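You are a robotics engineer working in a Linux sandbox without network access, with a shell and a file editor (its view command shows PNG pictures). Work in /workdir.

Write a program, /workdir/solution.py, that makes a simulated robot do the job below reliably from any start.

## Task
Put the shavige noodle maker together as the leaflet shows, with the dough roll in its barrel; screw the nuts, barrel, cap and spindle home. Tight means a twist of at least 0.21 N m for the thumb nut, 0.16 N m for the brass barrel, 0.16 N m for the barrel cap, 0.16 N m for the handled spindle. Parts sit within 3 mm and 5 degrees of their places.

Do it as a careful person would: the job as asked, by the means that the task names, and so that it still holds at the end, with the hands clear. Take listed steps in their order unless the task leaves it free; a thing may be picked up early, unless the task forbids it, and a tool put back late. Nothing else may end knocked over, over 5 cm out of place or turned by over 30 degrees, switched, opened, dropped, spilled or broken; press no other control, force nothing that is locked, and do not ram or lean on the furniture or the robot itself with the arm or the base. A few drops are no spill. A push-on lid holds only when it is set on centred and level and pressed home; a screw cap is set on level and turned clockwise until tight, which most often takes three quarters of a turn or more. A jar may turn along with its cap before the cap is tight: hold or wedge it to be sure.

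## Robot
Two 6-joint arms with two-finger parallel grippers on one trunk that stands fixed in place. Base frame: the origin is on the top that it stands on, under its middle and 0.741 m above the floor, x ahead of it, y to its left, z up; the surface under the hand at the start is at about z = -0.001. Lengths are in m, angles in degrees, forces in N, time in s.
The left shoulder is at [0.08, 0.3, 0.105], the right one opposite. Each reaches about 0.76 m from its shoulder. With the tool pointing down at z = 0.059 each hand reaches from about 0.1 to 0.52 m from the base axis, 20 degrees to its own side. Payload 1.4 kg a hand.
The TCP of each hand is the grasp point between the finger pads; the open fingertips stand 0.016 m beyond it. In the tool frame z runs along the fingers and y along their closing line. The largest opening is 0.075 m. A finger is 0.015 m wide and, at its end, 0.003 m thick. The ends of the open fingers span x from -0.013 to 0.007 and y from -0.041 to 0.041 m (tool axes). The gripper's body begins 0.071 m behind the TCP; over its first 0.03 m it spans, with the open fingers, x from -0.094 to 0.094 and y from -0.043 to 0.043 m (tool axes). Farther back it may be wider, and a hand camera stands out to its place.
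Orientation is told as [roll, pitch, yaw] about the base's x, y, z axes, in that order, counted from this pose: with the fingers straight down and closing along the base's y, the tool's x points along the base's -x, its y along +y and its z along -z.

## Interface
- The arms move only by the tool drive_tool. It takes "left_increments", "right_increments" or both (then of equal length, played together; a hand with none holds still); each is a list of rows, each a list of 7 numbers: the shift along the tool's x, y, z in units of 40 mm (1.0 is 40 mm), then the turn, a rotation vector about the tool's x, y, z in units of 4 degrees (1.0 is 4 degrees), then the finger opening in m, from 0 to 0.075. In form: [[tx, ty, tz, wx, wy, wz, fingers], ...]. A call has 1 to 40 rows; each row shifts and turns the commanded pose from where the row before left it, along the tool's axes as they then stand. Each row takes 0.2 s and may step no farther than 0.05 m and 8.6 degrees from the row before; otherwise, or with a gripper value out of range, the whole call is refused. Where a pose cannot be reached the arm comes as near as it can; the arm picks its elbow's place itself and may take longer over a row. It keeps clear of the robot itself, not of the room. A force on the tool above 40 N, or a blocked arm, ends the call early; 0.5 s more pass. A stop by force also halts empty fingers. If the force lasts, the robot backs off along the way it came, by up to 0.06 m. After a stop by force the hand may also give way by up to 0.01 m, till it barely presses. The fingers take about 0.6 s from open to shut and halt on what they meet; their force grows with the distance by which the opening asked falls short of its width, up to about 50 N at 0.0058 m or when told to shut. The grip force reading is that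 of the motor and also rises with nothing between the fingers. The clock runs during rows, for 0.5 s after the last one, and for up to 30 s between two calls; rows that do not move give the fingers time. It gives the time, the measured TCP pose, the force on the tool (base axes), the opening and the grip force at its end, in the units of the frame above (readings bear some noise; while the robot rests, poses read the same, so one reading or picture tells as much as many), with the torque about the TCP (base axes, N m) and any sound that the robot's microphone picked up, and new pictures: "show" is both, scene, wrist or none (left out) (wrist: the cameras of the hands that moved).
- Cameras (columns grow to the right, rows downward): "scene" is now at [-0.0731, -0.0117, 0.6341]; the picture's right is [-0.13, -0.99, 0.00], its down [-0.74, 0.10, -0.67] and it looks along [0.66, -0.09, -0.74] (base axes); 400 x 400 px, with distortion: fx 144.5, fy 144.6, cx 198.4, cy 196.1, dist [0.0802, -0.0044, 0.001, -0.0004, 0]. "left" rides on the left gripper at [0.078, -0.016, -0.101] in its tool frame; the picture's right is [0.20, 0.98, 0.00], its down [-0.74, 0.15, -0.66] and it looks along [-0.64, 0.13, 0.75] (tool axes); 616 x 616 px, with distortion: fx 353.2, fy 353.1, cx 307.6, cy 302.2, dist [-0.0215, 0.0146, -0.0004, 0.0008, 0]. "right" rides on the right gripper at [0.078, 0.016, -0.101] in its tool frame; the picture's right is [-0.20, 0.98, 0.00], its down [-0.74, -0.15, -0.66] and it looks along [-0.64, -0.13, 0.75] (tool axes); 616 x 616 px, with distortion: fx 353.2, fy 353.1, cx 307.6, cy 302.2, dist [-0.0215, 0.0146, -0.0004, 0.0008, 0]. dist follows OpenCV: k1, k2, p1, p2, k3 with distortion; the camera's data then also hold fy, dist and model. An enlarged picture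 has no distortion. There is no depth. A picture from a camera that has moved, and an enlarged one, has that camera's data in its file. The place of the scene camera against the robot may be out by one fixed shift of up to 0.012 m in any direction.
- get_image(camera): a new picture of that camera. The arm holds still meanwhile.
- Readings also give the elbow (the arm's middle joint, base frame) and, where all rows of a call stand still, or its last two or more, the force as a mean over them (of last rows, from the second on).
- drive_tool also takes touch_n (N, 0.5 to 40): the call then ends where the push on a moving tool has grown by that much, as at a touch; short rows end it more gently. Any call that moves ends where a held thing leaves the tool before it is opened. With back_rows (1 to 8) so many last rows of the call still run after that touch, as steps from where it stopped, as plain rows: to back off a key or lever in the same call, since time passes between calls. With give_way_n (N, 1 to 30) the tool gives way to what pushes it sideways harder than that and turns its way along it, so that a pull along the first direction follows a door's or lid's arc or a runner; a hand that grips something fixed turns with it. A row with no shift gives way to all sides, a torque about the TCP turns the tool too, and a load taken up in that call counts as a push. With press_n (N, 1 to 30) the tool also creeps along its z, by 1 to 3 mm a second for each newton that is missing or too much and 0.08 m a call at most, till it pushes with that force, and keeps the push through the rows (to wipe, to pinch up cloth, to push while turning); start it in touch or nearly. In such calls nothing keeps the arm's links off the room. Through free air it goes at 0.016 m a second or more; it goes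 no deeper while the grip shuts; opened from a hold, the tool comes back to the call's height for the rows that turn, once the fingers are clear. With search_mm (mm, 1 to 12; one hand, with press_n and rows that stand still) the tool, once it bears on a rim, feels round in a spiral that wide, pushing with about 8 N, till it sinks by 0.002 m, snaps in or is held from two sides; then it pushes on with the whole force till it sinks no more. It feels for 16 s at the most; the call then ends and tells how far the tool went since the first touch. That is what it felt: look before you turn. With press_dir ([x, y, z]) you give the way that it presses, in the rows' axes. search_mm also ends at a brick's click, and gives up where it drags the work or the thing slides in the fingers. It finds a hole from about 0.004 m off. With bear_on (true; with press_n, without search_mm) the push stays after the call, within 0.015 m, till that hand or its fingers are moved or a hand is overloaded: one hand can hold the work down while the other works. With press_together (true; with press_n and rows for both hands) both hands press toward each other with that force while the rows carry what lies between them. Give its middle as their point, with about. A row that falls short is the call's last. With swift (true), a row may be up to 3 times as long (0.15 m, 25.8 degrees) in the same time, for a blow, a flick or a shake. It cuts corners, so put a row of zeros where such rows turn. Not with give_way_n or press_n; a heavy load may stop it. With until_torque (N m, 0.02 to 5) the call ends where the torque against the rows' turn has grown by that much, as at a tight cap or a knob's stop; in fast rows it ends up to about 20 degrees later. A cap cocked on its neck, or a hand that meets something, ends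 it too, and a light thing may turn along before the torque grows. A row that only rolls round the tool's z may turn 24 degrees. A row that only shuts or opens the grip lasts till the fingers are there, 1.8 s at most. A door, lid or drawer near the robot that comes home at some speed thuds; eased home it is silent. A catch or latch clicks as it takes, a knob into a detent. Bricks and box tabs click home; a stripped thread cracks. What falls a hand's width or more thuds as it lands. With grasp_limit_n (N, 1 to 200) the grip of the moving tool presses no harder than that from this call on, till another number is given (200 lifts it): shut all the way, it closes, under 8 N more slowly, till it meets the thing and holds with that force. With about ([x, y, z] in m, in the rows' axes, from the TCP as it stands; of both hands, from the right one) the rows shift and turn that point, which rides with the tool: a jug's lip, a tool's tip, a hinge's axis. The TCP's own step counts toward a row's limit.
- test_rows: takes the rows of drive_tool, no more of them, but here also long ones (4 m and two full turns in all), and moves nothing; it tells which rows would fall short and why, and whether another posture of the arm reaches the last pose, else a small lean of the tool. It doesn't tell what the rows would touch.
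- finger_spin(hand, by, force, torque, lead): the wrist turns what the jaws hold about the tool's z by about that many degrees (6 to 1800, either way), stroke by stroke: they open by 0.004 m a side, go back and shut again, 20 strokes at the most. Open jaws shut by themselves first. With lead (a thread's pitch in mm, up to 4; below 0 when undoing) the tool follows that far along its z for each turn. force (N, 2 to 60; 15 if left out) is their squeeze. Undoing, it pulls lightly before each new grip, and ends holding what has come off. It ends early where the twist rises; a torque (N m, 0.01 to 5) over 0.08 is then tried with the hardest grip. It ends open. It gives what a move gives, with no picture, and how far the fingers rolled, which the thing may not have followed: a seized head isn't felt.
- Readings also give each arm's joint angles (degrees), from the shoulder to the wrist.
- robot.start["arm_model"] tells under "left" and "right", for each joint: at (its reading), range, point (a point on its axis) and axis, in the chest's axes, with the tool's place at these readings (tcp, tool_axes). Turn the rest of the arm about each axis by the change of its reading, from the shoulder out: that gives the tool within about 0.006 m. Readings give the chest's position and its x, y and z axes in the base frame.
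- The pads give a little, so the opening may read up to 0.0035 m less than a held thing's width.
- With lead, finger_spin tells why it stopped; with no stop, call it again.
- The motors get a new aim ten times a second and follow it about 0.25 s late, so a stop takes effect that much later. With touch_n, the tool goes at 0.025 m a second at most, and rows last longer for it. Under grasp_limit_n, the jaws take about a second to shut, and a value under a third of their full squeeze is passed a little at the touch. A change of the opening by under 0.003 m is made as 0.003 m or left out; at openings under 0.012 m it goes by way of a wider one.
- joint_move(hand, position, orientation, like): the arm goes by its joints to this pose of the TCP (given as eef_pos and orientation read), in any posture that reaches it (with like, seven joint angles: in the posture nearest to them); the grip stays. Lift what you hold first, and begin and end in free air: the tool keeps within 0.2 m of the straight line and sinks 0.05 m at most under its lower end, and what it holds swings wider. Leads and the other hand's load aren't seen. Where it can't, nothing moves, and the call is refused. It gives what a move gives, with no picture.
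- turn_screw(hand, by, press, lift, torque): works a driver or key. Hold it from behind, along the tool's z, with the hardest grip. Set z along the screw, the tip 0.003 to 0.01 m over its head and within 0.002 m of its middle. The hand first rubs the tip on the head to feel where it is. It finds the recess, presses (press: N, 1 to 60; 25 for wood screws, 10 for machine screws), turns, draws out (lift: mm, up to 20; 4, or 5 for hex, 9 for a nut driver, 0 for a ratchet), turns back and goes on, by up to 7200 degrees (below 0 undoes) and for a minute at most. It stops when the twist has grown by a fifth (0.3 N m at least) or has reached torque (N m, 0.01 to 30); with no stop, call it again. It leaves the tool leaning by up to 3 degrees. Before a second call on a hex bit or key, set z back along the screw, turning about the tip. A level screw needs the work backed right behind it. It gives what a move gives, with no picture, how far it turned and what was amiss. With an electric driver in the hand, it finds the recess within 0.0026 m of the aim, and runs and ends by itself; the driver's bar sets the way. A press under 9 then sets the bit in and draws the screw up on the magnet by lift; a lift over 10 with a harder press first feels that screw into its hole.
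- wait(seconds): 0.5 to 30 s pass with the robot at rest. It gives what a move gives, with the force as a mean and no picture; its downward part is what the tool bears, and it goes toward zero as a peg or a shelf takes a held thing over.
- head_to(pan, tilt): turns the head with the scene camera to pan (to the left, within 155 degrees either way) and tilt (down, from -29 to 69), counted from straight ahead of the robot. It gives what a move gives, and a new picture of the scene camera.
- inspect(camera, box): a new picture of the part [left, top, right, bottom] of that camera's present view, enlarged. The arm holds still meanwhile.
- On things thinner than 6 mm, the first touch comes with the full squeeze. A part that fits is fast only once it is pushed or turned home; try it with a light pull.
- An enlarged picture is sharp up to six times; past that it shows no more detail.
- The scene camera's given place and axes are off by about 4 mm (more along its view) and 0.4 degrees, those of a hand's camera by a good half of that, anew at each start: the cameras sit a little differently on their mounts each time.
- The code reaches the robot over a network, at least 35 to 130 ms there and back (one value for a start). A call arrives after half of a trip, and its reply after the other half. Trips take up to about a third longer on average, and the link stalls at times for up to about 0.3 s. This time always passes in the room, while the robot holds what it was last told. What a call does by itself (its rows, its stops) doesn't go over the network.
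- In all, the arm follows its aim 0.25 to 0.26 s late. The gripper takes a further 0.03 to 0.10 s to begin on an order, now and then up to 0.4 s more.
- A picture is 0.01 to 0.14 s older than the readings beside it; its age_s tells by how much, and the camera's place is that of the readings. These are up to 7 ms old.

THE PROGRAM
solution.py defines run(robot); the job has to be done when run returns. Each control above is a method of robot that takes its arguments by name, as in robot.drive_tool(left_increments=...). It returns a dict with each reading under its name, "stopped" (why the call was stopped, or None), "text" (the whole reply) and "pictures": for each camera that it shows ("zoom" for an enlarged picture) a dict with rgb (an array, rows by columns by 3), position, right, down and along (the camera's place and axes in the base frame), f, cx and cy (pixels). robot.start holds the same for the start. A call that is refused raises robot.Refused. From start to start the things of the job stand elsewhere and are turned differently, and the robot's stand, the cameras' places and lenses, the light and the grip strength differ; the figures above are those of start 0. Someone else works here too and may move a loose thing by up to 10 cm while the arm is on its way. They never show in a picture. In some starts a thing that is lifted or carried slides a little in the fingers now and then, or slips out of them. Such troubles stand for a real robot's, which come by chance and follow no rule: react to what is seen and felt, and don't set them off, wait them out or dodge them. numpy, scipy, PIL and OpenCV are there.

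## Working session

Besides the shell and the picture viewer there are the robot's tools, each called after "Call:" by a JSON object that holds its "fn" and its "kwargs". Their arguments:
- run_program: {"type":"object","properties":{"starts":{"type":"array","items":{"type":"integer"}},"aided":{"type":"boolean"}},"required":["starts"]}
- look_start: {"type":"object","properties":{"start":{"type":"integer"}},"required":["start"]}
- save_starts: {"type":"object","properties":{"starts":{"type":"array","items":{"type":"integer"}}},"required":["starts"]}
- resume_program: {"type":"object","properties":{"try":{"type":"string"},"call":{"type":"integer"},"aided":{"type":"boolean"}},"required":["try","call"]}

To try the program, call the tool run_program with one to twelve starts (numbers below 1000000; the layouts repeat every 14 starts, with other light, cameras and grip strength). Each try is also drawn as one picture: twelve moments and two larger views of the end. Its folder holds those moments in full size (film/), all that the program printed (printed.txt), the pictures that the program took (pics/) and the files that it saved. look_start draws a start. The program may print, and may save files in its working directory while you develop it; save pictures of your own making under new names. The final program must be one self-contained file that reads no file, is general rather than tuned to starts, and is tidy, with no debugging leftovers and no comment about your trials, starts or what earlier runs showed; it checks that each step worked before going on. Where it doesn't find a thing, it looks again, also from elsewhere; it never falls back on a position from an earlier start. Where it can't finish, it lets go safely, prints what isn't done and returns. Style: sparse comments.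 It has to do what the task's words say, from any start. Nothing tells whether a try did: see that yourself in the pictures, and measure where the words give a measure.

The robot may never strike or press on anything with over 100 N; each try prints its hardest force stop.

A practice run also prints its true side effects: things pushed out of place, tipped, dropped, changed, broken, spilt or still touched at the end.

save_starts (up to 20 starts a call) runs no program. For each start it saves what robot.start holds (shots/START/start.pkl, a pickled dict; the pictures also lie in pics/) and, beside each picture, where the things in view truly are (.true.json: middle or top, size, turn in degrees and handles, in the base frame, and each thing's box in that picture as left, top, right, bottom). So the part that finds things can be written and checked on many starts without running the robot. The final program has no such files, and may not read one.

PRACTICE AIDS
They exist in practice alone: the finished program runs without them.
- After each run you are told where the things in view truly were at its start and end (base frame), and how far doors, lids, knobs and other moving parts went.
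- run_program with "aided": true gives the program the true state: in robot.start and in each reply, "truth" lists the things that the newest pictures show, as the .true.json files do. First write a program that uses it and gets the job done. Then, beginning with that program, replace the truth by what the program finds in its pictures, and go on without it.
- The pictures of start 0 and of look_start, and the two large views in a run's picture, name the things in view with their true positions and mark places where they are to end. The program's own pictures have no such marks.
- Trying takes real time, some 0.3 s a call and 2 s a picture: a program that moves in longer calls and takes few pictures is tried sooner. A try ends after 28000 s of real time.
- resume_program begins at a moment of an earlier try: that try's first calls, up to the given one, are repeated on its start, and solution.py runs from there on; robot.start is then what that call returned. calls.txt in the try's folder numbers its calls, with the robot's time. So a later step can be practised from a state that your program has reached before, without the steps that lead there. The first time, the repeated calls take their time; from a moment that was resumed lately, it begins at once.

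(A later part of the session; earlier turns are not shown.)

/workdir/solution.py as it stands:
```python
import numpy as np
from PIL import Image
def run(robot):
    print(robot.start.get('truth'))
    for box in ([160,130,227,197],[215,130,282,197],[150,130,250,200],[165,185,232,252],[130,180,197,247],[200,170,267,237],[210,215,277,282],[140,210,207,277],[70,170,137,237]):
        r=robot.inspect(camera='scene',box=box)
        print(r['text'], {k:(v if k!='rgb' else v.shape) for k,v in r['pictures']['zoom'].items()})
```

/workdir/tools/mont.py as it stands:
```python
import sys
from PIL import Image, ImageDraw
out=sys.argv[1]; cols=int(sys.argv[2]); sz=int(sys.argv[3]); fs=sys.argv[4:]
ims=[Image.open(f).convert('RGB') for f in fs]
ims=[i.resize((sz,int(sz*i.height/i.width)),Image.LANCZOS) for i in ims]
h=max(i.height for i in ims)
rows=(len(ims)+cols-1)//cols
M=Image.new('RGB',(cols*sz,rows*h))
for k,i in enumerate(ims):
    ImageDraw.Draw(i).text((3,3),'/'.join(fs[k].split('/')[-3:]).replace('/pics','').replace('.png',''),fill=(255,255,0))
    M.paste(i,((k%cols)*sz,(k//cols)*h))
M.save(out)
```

View /workdir/v/a.png

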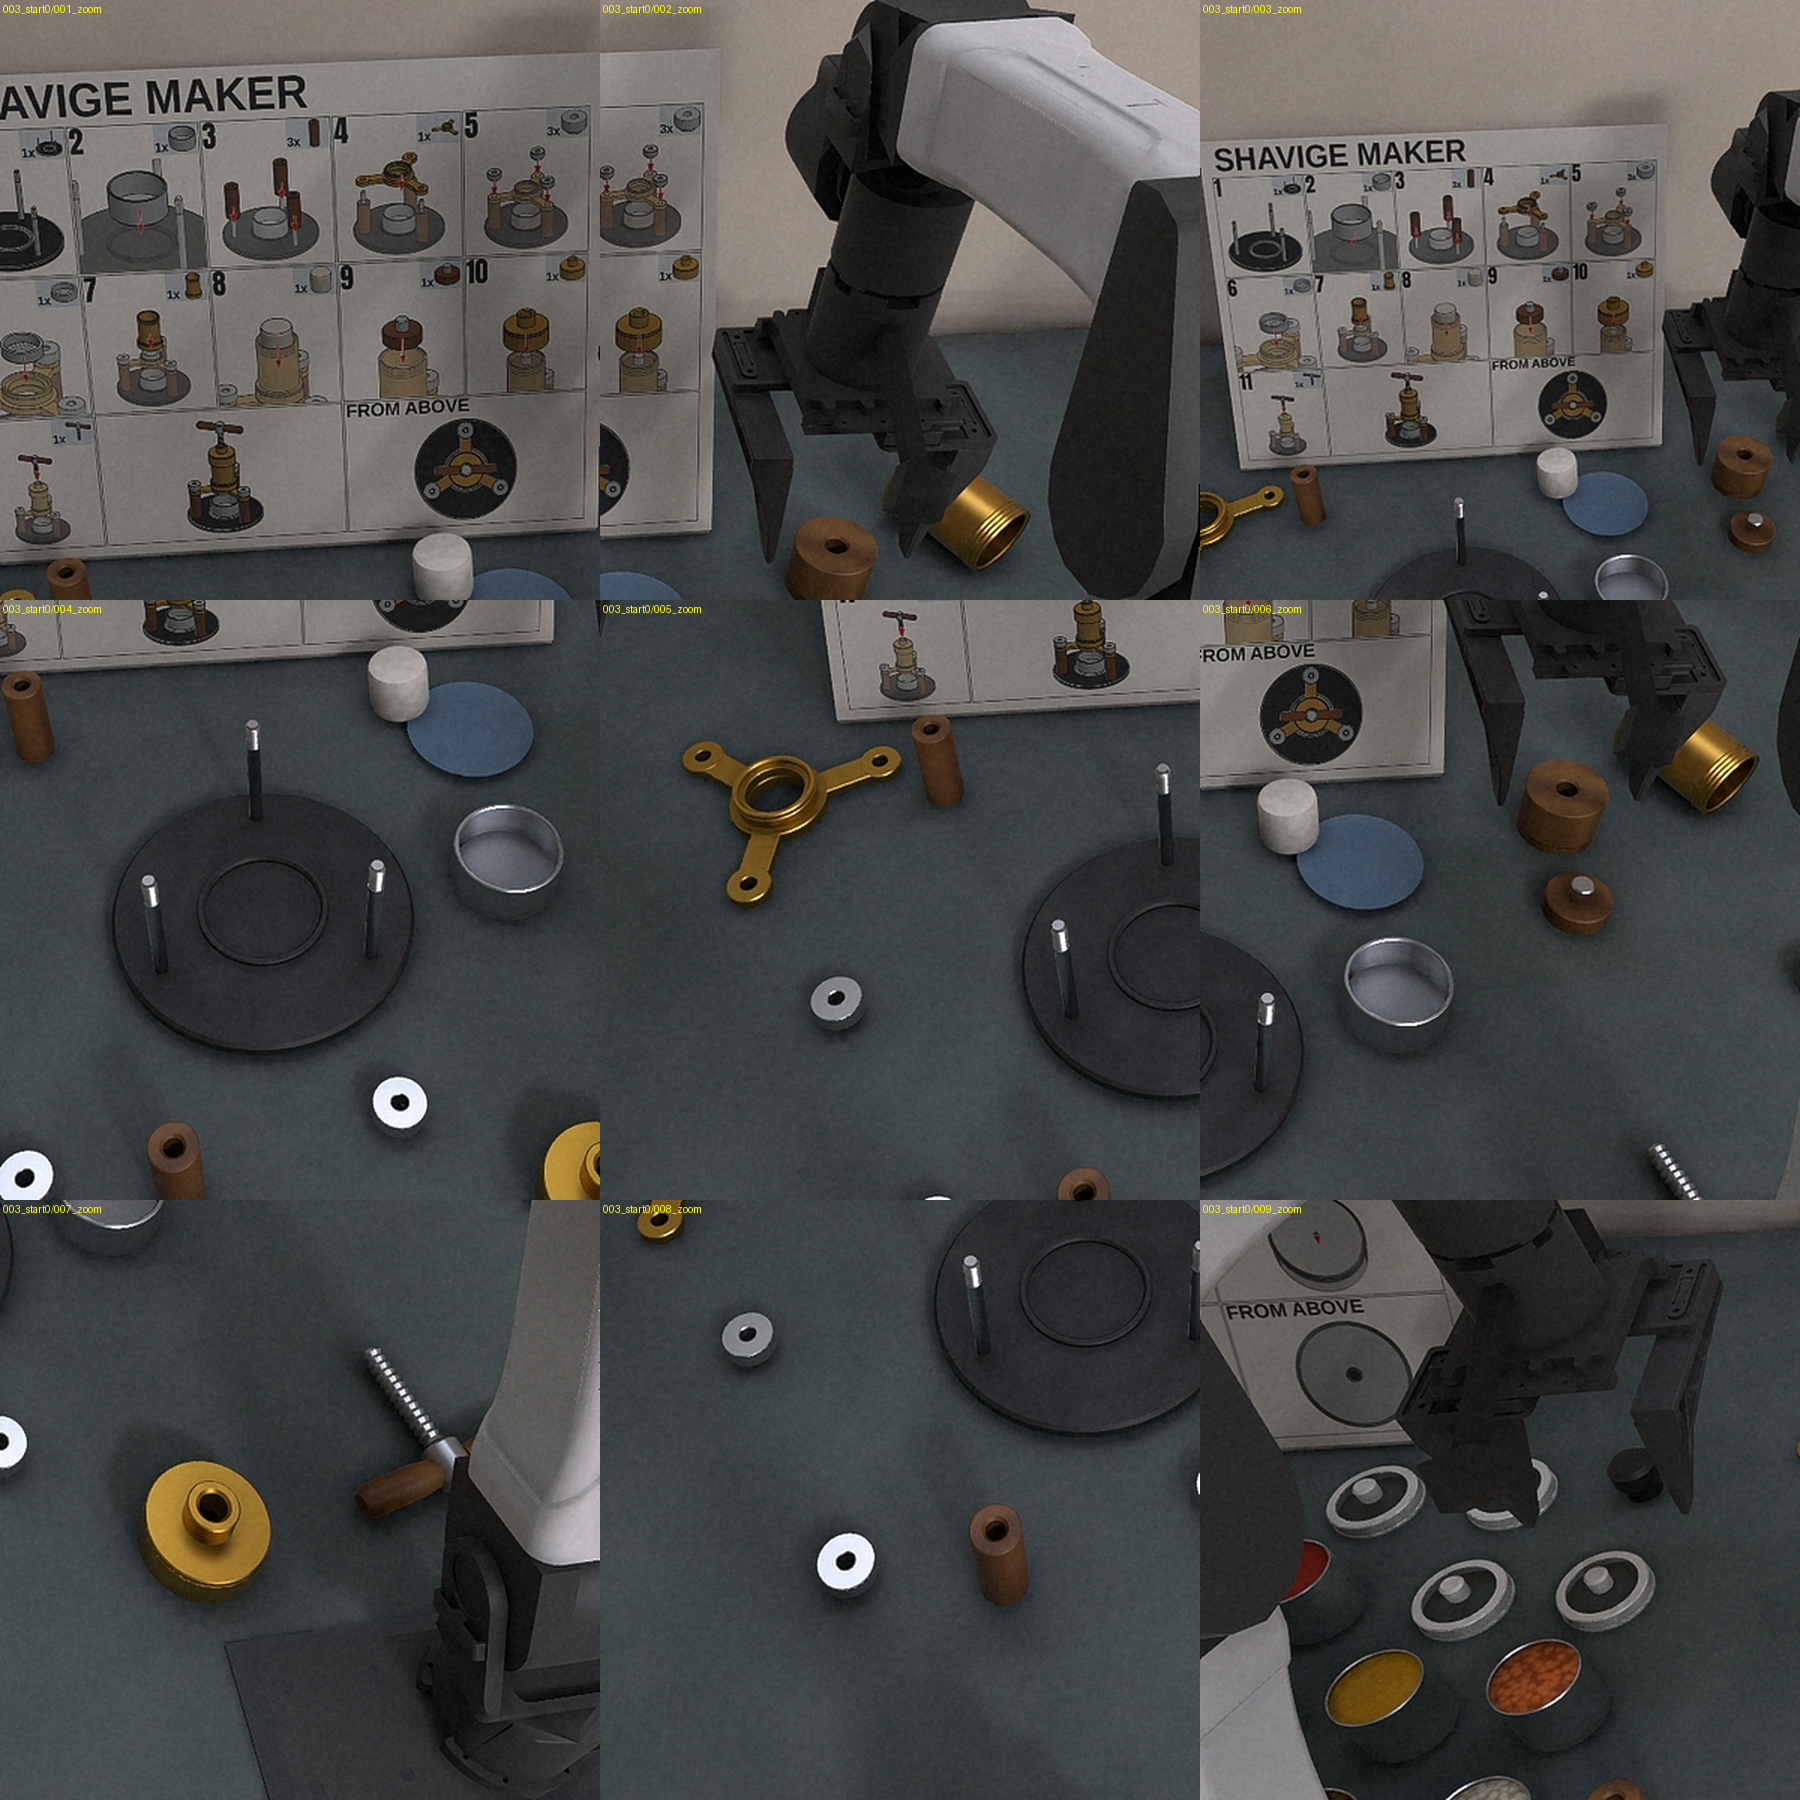

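View /workdir/runs/003_start0/film.png

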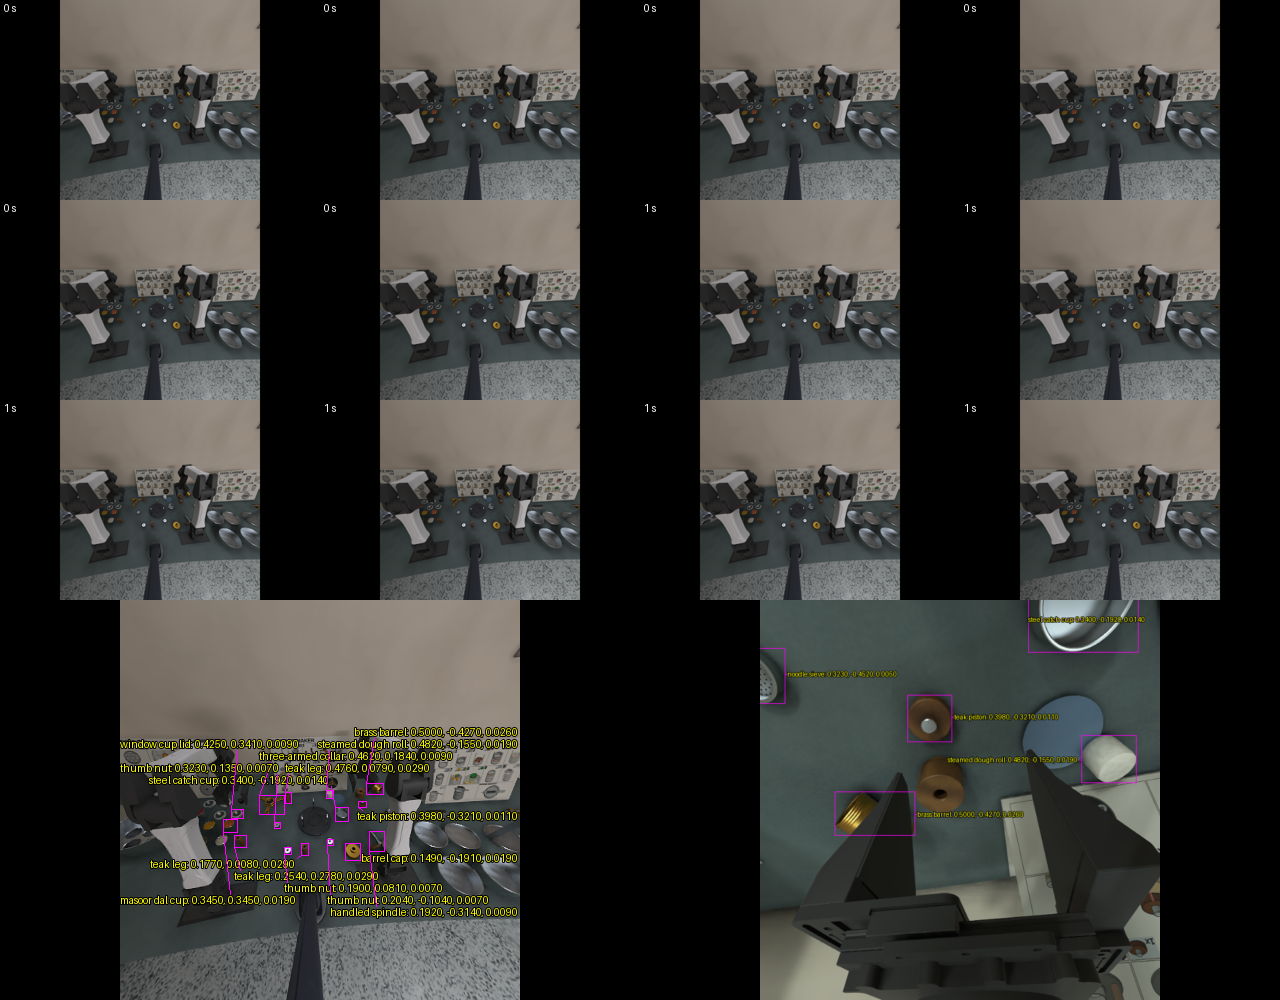

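```bash
cd /workdir; python3 tools/mont.py v/a.png 4 480 $(for i in 0 1 2 3 4 5 6 7 8 9 10 11 12 13; do echo shots/$i/pics/000_scene.png; done)
```

```text
(no output)
```

View /workdir/v/a.png

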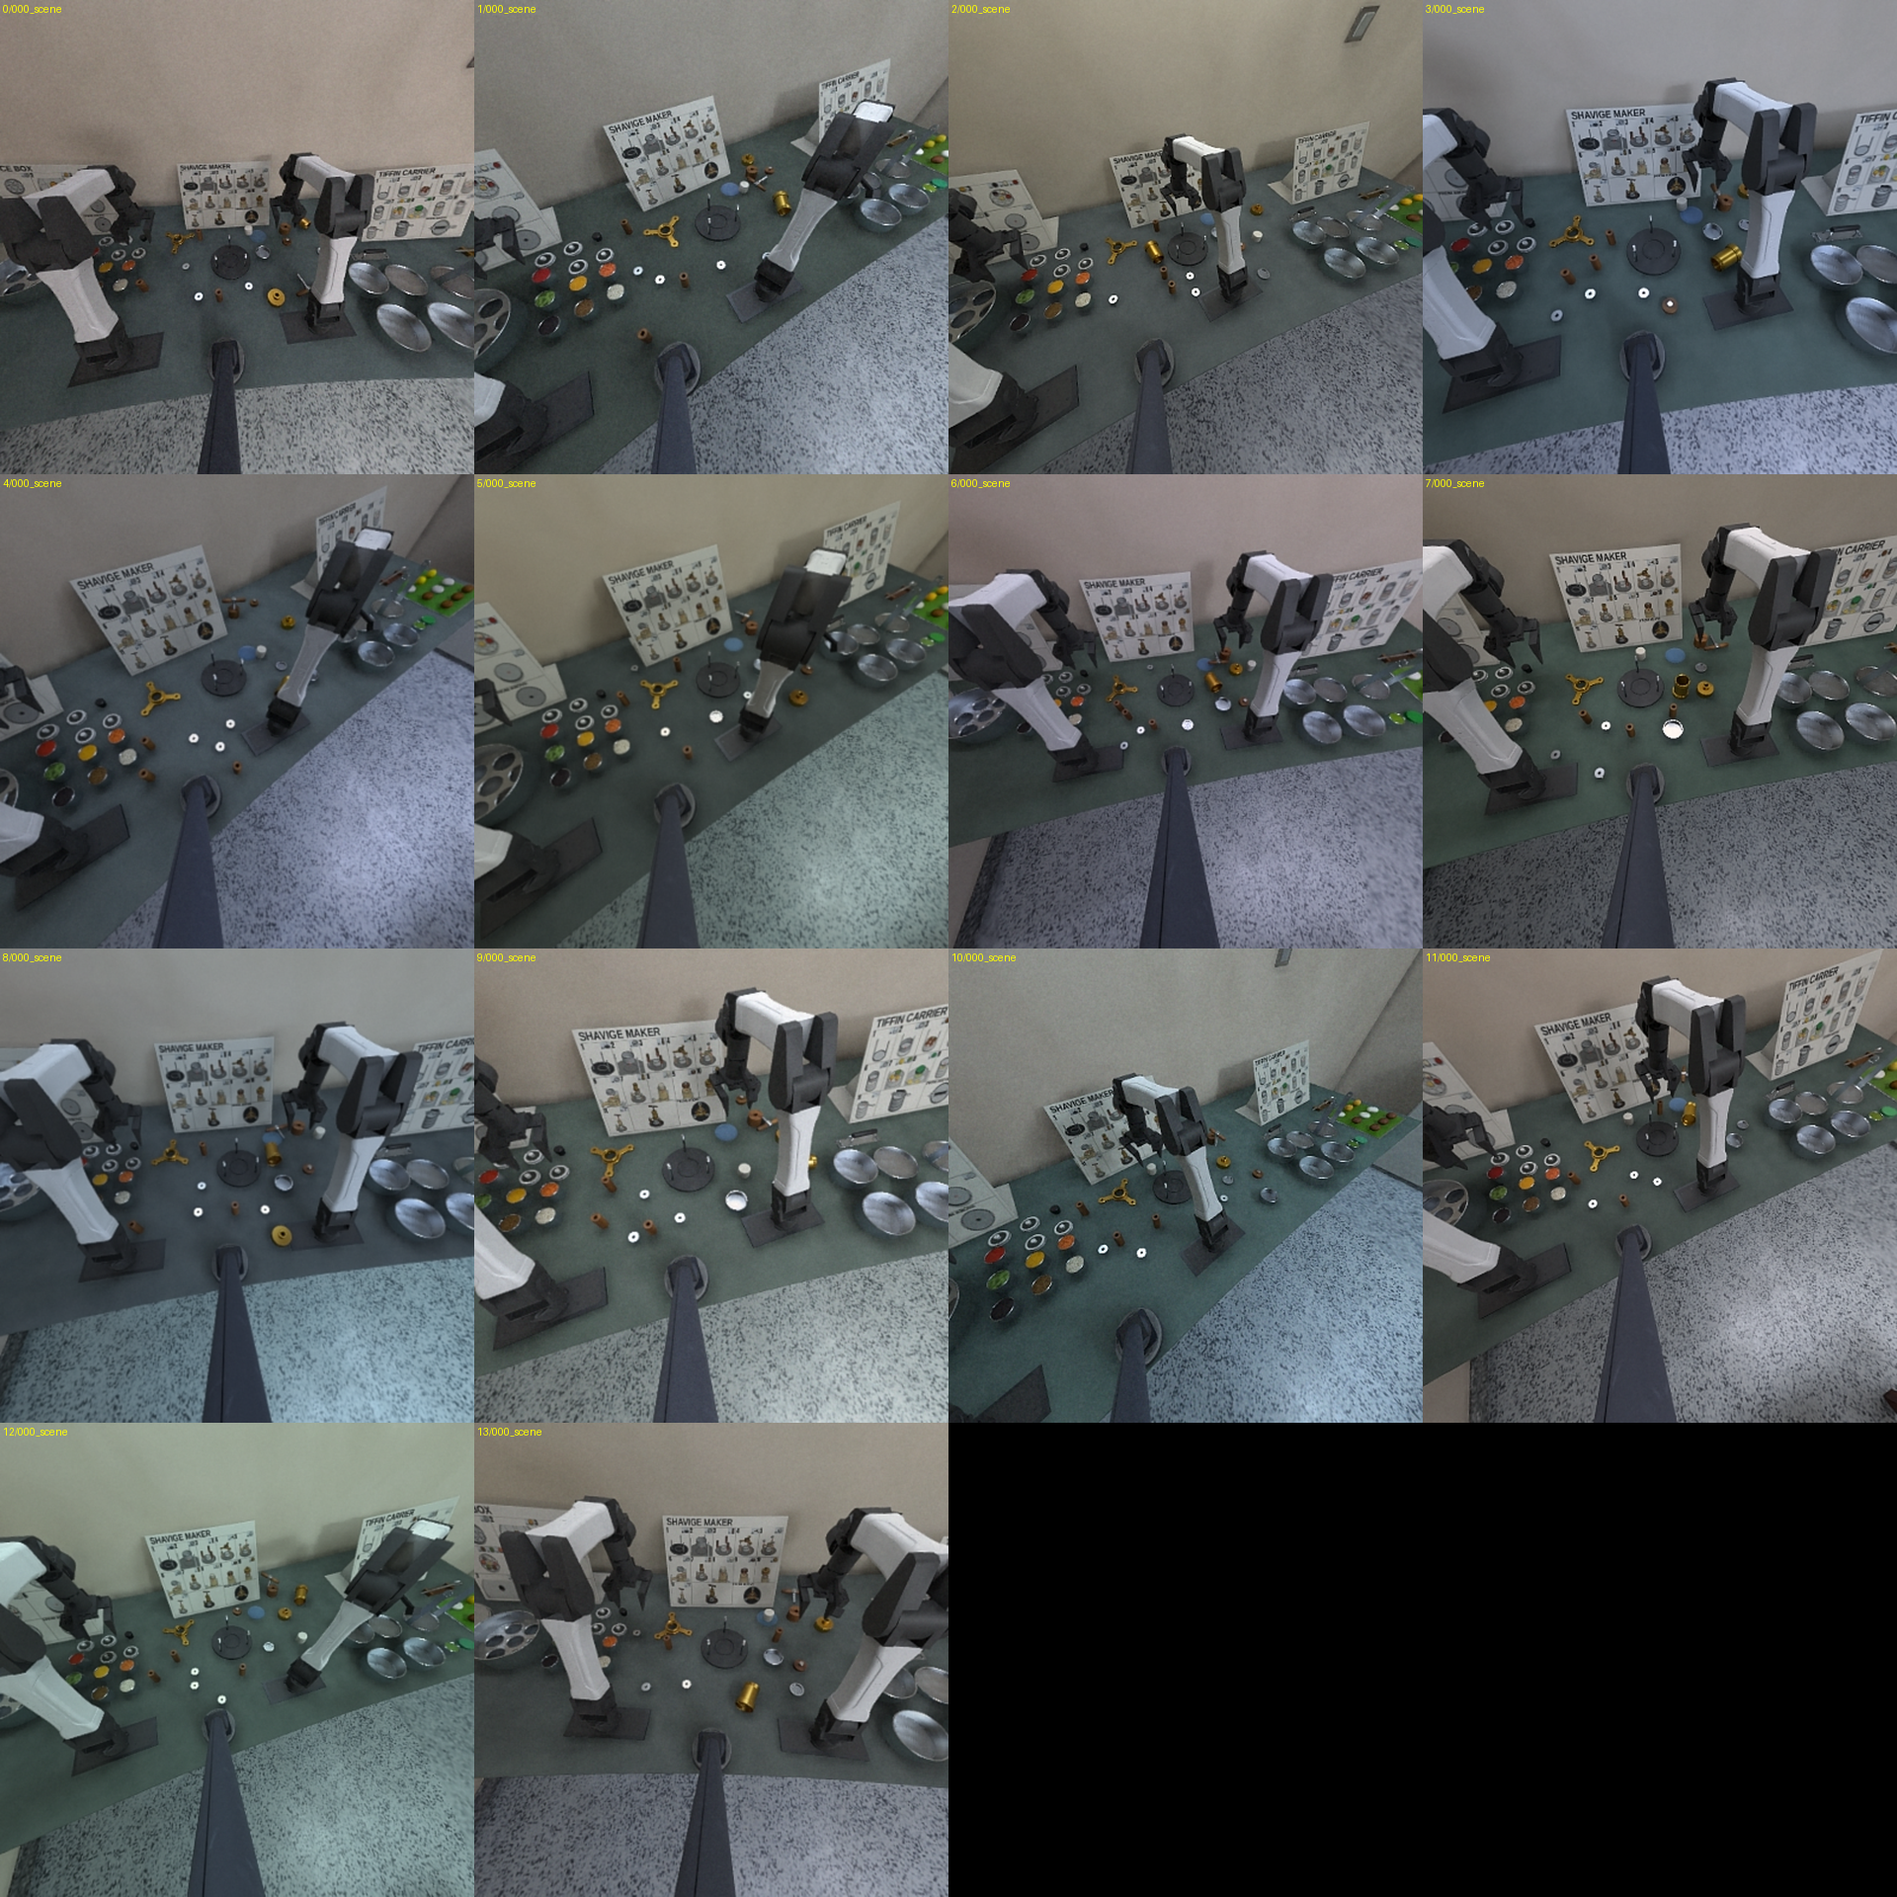

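```bash
cd /workdir; mkdir -p dev; cat > dev/kin0.py <<'E'
import numpy as np, pickle, time, os
from scipy.spatial.transform import Rotation as Rot
DOWN=np.diag([-1.,1,-1])
def rv(v): return Rot.from_rotvec(v).as_matrix()
def vr(R): return Rot.from_matrix(R).as_rotvec()
def rpy(a): return Rot.from_euler('xyz',a,degrees=True).as_matrix()@DOWN
def to_rpy(R): return Rot.from_matrix(R@DOWN).as_euler('xyz',degrees=True)
class Log:
    def __init__(s,robot):
        s.r=robot; s.start=robot.start; s.Refused=robot.Refused
        s.f=open('log.pkl','wb'); pickle.dump(('start',{},robot.start),s.f)
    def __getattr__(s,n):
        def f(**k):
            t=time.time()
            try: r=getattr(s.r,n)(**k)
            except s.Refused as e:
                pickle.dump((n,k,str(e)),s.f); s.f.flush(); raise
            r['real']=time.time()-t
            pickle.dump((n,k,r),s.f); s.f.flush()
            return r
        return f
def load(p):
    out=[]
    with open(p+'/log.pkl','rb') as f:
        while True:
            try: out.append(pickle.load(f))
            except EOFError: return out
def pose(r,h): return np.array(r[h+'_eef_pos']),rpy(r[h+'_orientation'])
def rows(p0,R0,p1,R1,w,step=0.03,ang=7,pad=0):
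    v=vr(R0.T@R1); n=int(max(1,np.ceil(np.linalg.norm(p1-p0)/step),np.ceil(np.degrees(np.linalg.norm(v))/ang)))
    out=[]
    for i in range(n):
        R=R0@rv(v*i/n)
        out.append([*map(float,R.T@(p1-p0)/n/0.04),*map(float,np.degrees(v)/n/4),w])
    return out+[[0]*6+[w]]*pad
E
cat dev/kin0.py > solution.py; cat >> solution.py <<'E'
def run(robot):
    print(os.getcwd(), os.path.exists('/workdir/dev/kin0.py'))
    robot=Log(robot)
    h='right'
    p,R=pose(robot.start,h)
    def go(p1,a,**k):
        nonlocal p,R
        p1=np.array(p1,float);R1=rpy(a)
        rr=rows(p,R,p1,R1,0.075,**k)
        r=robot.drive_tool(**{h+'_increments':rr})
        p,R=p1,R1
        q,Q=pose(r,h)
        print(len(rr),'t',r['time'],'real %.2f'%r['real'],'cmd',p1,a,'err mm',np.round((q-p)*1e3,1),'deg',np.round(np.degrees(vr(Q@R.T)),1),'F',r[h+'_contact_force'],r[h+'_ft_torque'],r['stopped'],r[h+'_joint angles'])
        return r
    r=go(p,to_rpy(R)); print(r['text']); print(r.keys())
    go(p,to_rpy(R))
    go([0.35,-0.25,0.2],[0,0,0])
    go([0.35,-0.25,0.2],[0,0,0])
    go([0.35,-0.25,0.2],[0,0,0],pad=5)
    for i in range(1,11): go([0.35+i*0.001,-0.25,0.2],[0,0,0])
    for i in range(1,11): go([0.36-i*0.002,-0.25,0.2],[0,0,0])
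    for i in range(1,11): go([0.34,-0.25+0.002*i,0.2],[0,0,0])
    for i in range(1,11): go([0.34,-0.23-0.002*i,0.2],[0,0,0])
    for i in range(1,11): go([0.34,-0.25,0.2-0.002*i],[0,0,0])
    for i in range(1,11): go([0.34,-0.25,0.18+0.002*i],[0,0,0])
    r=robot.test_rows(right_increments=[[-10,0,0,0,0,0,0.075]]); print(r)
    go([0.33,-0.04,0.15],[0,0,30])
    r=robot.get_image(camera='right'); print(r['text'],r.keys(),r['real'])
    r=robot.inspect(camera='right',box=[0,0,616,616]); print(r['text'],r.keys(),r['real'],r['pictures']['zoom']['rgb'].shape)
    r=robot.inspect(camera='right',box=[200,100,400,300]); print(r['text'],r.keys(),r['real'])
    r=robot.head_to(pan=-7,tilt=56); print(r['text'],r.keys(),r['real'])
    r=robot.inspect(camera='scene',box=[160,140,240,220]); print(r['text'],r.keys(),r['real'])
    go([0.42,-0.06,0.15],[0,-35,5])
    r=robot.get_image(camera='right')
    for b in ([100,100,308,308],[308,100,516,308],[100,308,308,516],[308,308,516,516]):
        robot.inspect(camera='right',box=b)
E
```

```text
(no output)
```

Call:
{"fn": "run_program", "kwargs": {"starts": [0], "aided": true}}

```text
start 0: the program ran to its end; ended at 64 s after 78 calls; force stops 0; side effects: none; picture: runs/004_start0/film.png
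truly, at the start (base frame, m): steel catch cup middle [0.34, -0.192, 0.014], turned 87.0 degrees; teak leg middle [0.177, 0.008, 0.029], turned 170.0 degrees; teak leg middle [0.254, 0.278, 0.029], turned -34.0 degrees; teak leg middle [0.476, 0.079, 0.029], turned -93.0 degrees; three-armed collar middle [0.462, 0.184, 0.009], turned 80.0 degrees; noodle sieve middle [0.323, -0.452, 0.005], turned -163.0 degrees; steamed dough roll middle [0.482, -0.155, 0.019], turned 80.0 degrees; teak piston middle [0.398, -0.321, 0.011], turned 92.0 degrees; thumb nut middle [0.19, 0.081, 0.007], turned 49.0 degrees; thumb nut middle [0.323, 0.135, 0.007], turned 34.0 degrees; thumb nut middle [0.204, -0.104, 0.007], turned -110.0 degrees; brass barrel middle [0.5, -0.427, 0.026], turned -151.0 degrees; barrel cap middle [0.149, -0.191, 0.019], turned -68.0 degrees; handled spindle middle [0.192, -0.314, 0.009], turned -76.0 degrees; masoor dal cup middle [0.345, 0.345, 0.019], turned 87.0 degrees; window cup lid middle [0.425, 0.341, 0.009], turned 87.0 degrees
truly, at the end (base frame, m): steel catch cup middle [0.34, -0.192, 0.014], turned 87.0 degrees; teak leg middle [0.177, 0.008, 0.029], turned 170.0 degrees; teak leg middle [0.254, 0.278, 0.029], turned -34.0 degrees; teak leg middle [0.476, 0.079, 0.029], turned -93.0 degrees; three-armed collar middle [0.462, 0.184, 0.009], turned 80.0 degrees; steamed dough roll middle [0.482, -0.155, 0.019], turned 80.0 degrees; teak piston middle [0.398, -0.321, 0.011], turned 92.0 degrees; thumb nut middle [0.19, 0.081, 0.007], turned 49.0 degrees; thumb nut middle [0.323, 0.135, 0.007], turned 34.0 degrees; thumb nut middle [0.204, -0.104, 0.007], turned -110.0 degrees; brass barrel middle [0.5, -0.427, 0.026], turned -151.0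 degrees; barrel cap middle [0.149, -0.191, 0.019], turned -68.0 degrees; handled spindle middle [0.192, -0.314, 0.009], turned -76.0 degrees; masoor dal cup middle [0.345, 0.345, 0.019], turned 87.0 degrees; window cup lid middle [0.425, 0.341, 0.009], turned 87.0 degrees; press base middle [0.329, -0.049, 0.046], turned -93.0 degrees
name': 'masoor dal cup', 'centre': [0.345, 0.345, 0.019], 'size': [0.046, 0.046, 0.04], 'yaw': 87.0, 'tilt': 0, 'foot_top_z': [-0.001, 0.039]}, {'name': 'window cup lid', 'centre': [0.425, 0.341, 0.009], 'size': [0.052, 0.051, 0.02], 'yaw': 87.0, 'tilt': 0, 'foot_top_z': [-0.001, 0.019]}], 'pictures': {}, 'real': 0.2563605308532715}
8 t 58.9 real 1.01 cmd [ 0.33 -0.04  0.15] [0, 0, 30] err mm [ 19.7 -21.7 -34.1] deg [1.1 0.5 0. ] F [-8.2, -6.7, -4.6] [0.05, -0.08, 0.0] None [38.0, 33.9, 0.0, 62.5, 83.3, 88.8, 8.0]
taken dict_keys(['stopped', 'text', 'taken', 'truth', 'pictures', 'real']) 0.7037055492401123
0.99 times; it has an f, cx and cy of its own dict_keys(['stopped', 'text', '0.99 times; it has an f, cx and cy of its own', 'truth', 'pictures', 'real']) 0.5786325931549072 (616, 616, 3)
3.06 times; it has an f, cx and cy of its own dict_keys(['stopped', 'text', '3.06 times; it has an f, cx and cy of its own', 'truth', 'pictures', 'real']) 0.509197473526001
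time: 60.7
left_eef_pos: [0.3977, 0.2943, 0.1151]
left_orientation: [-0.6, 0.6, 0.1]
left_contact_force: [-0.1, 0.0, -0.2]
left_ft_torque: [0.03, 0.0, -0.01]
left_width: 0.0751
left_gripper_force: 0.1
left_joint angles: [0.6, 25.1, 0.0, 76.2, 79.3, 89.4, 0.7]
left_elbow: [0.192, 0.2991, 0.3439]
right_eef_pos: [0.3505, -0.0611, 0.1158]
right_orientation: [1.2, -0.3, 30.0]
right_contact_force: [-3.7, -4.4, -2.3]
right_ft_torque: [0.04, -0.01, 0.03]
right_width: 0.0751
right_gripper_force: 0.1
right_joint angles: [38.0, 34.0, 0.0, 62.4, 83.2, 88.9, 8.0]
right_elbow: [0.192, -0.197, 0.3239]
chest position: [0.0002, 0.0, 0.105]
chest axes: [[1.0, 0.0, 0.0], [0.0, 1.0, 0.0], [0.0, 0.0, 1.0]]
head pan, tilt: [-6.9, 55.9] dict_keys(['stopped', 'text', 'time', 'left_eef_pos', 'left_orientation', 'left_contact_force', 'left_ft_torque', 'left_width', 'left_gripper_force', 'left_joint angles', 'left_elbow', 'right_eef_pos', 'right_orientation', 'right_contact_force', 'right_ft_torque', 'right_width', 'right_gripper_force', 'right_joint angles', 'right_elbow', 'chest position', 'chest axes', 'head pan, tilt', 'truth', 'pictures', 'real']) 0.8010482788085938
5.04 times; it has an f, cx and cy of its own dict_keys(['stopped', 'text', '5.04 times; it has an f, cx and cy of its own', 'truth', 'pictures', 'real']) 0.30141520500183105
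7 t 62.9 real 0.91 cmd [ 0.42 -0.06  0.15] [0, -35, 5] err mm [ 19.1 -17.7 -41.1] deg [-0.1  1.7  0.7] F [1.4, 1.6, 0.4] [0.0, 0.12, 0.06] None [33.7, 18.1, 0.0, 90.2, 41.6, 105.0, 24.1]
```

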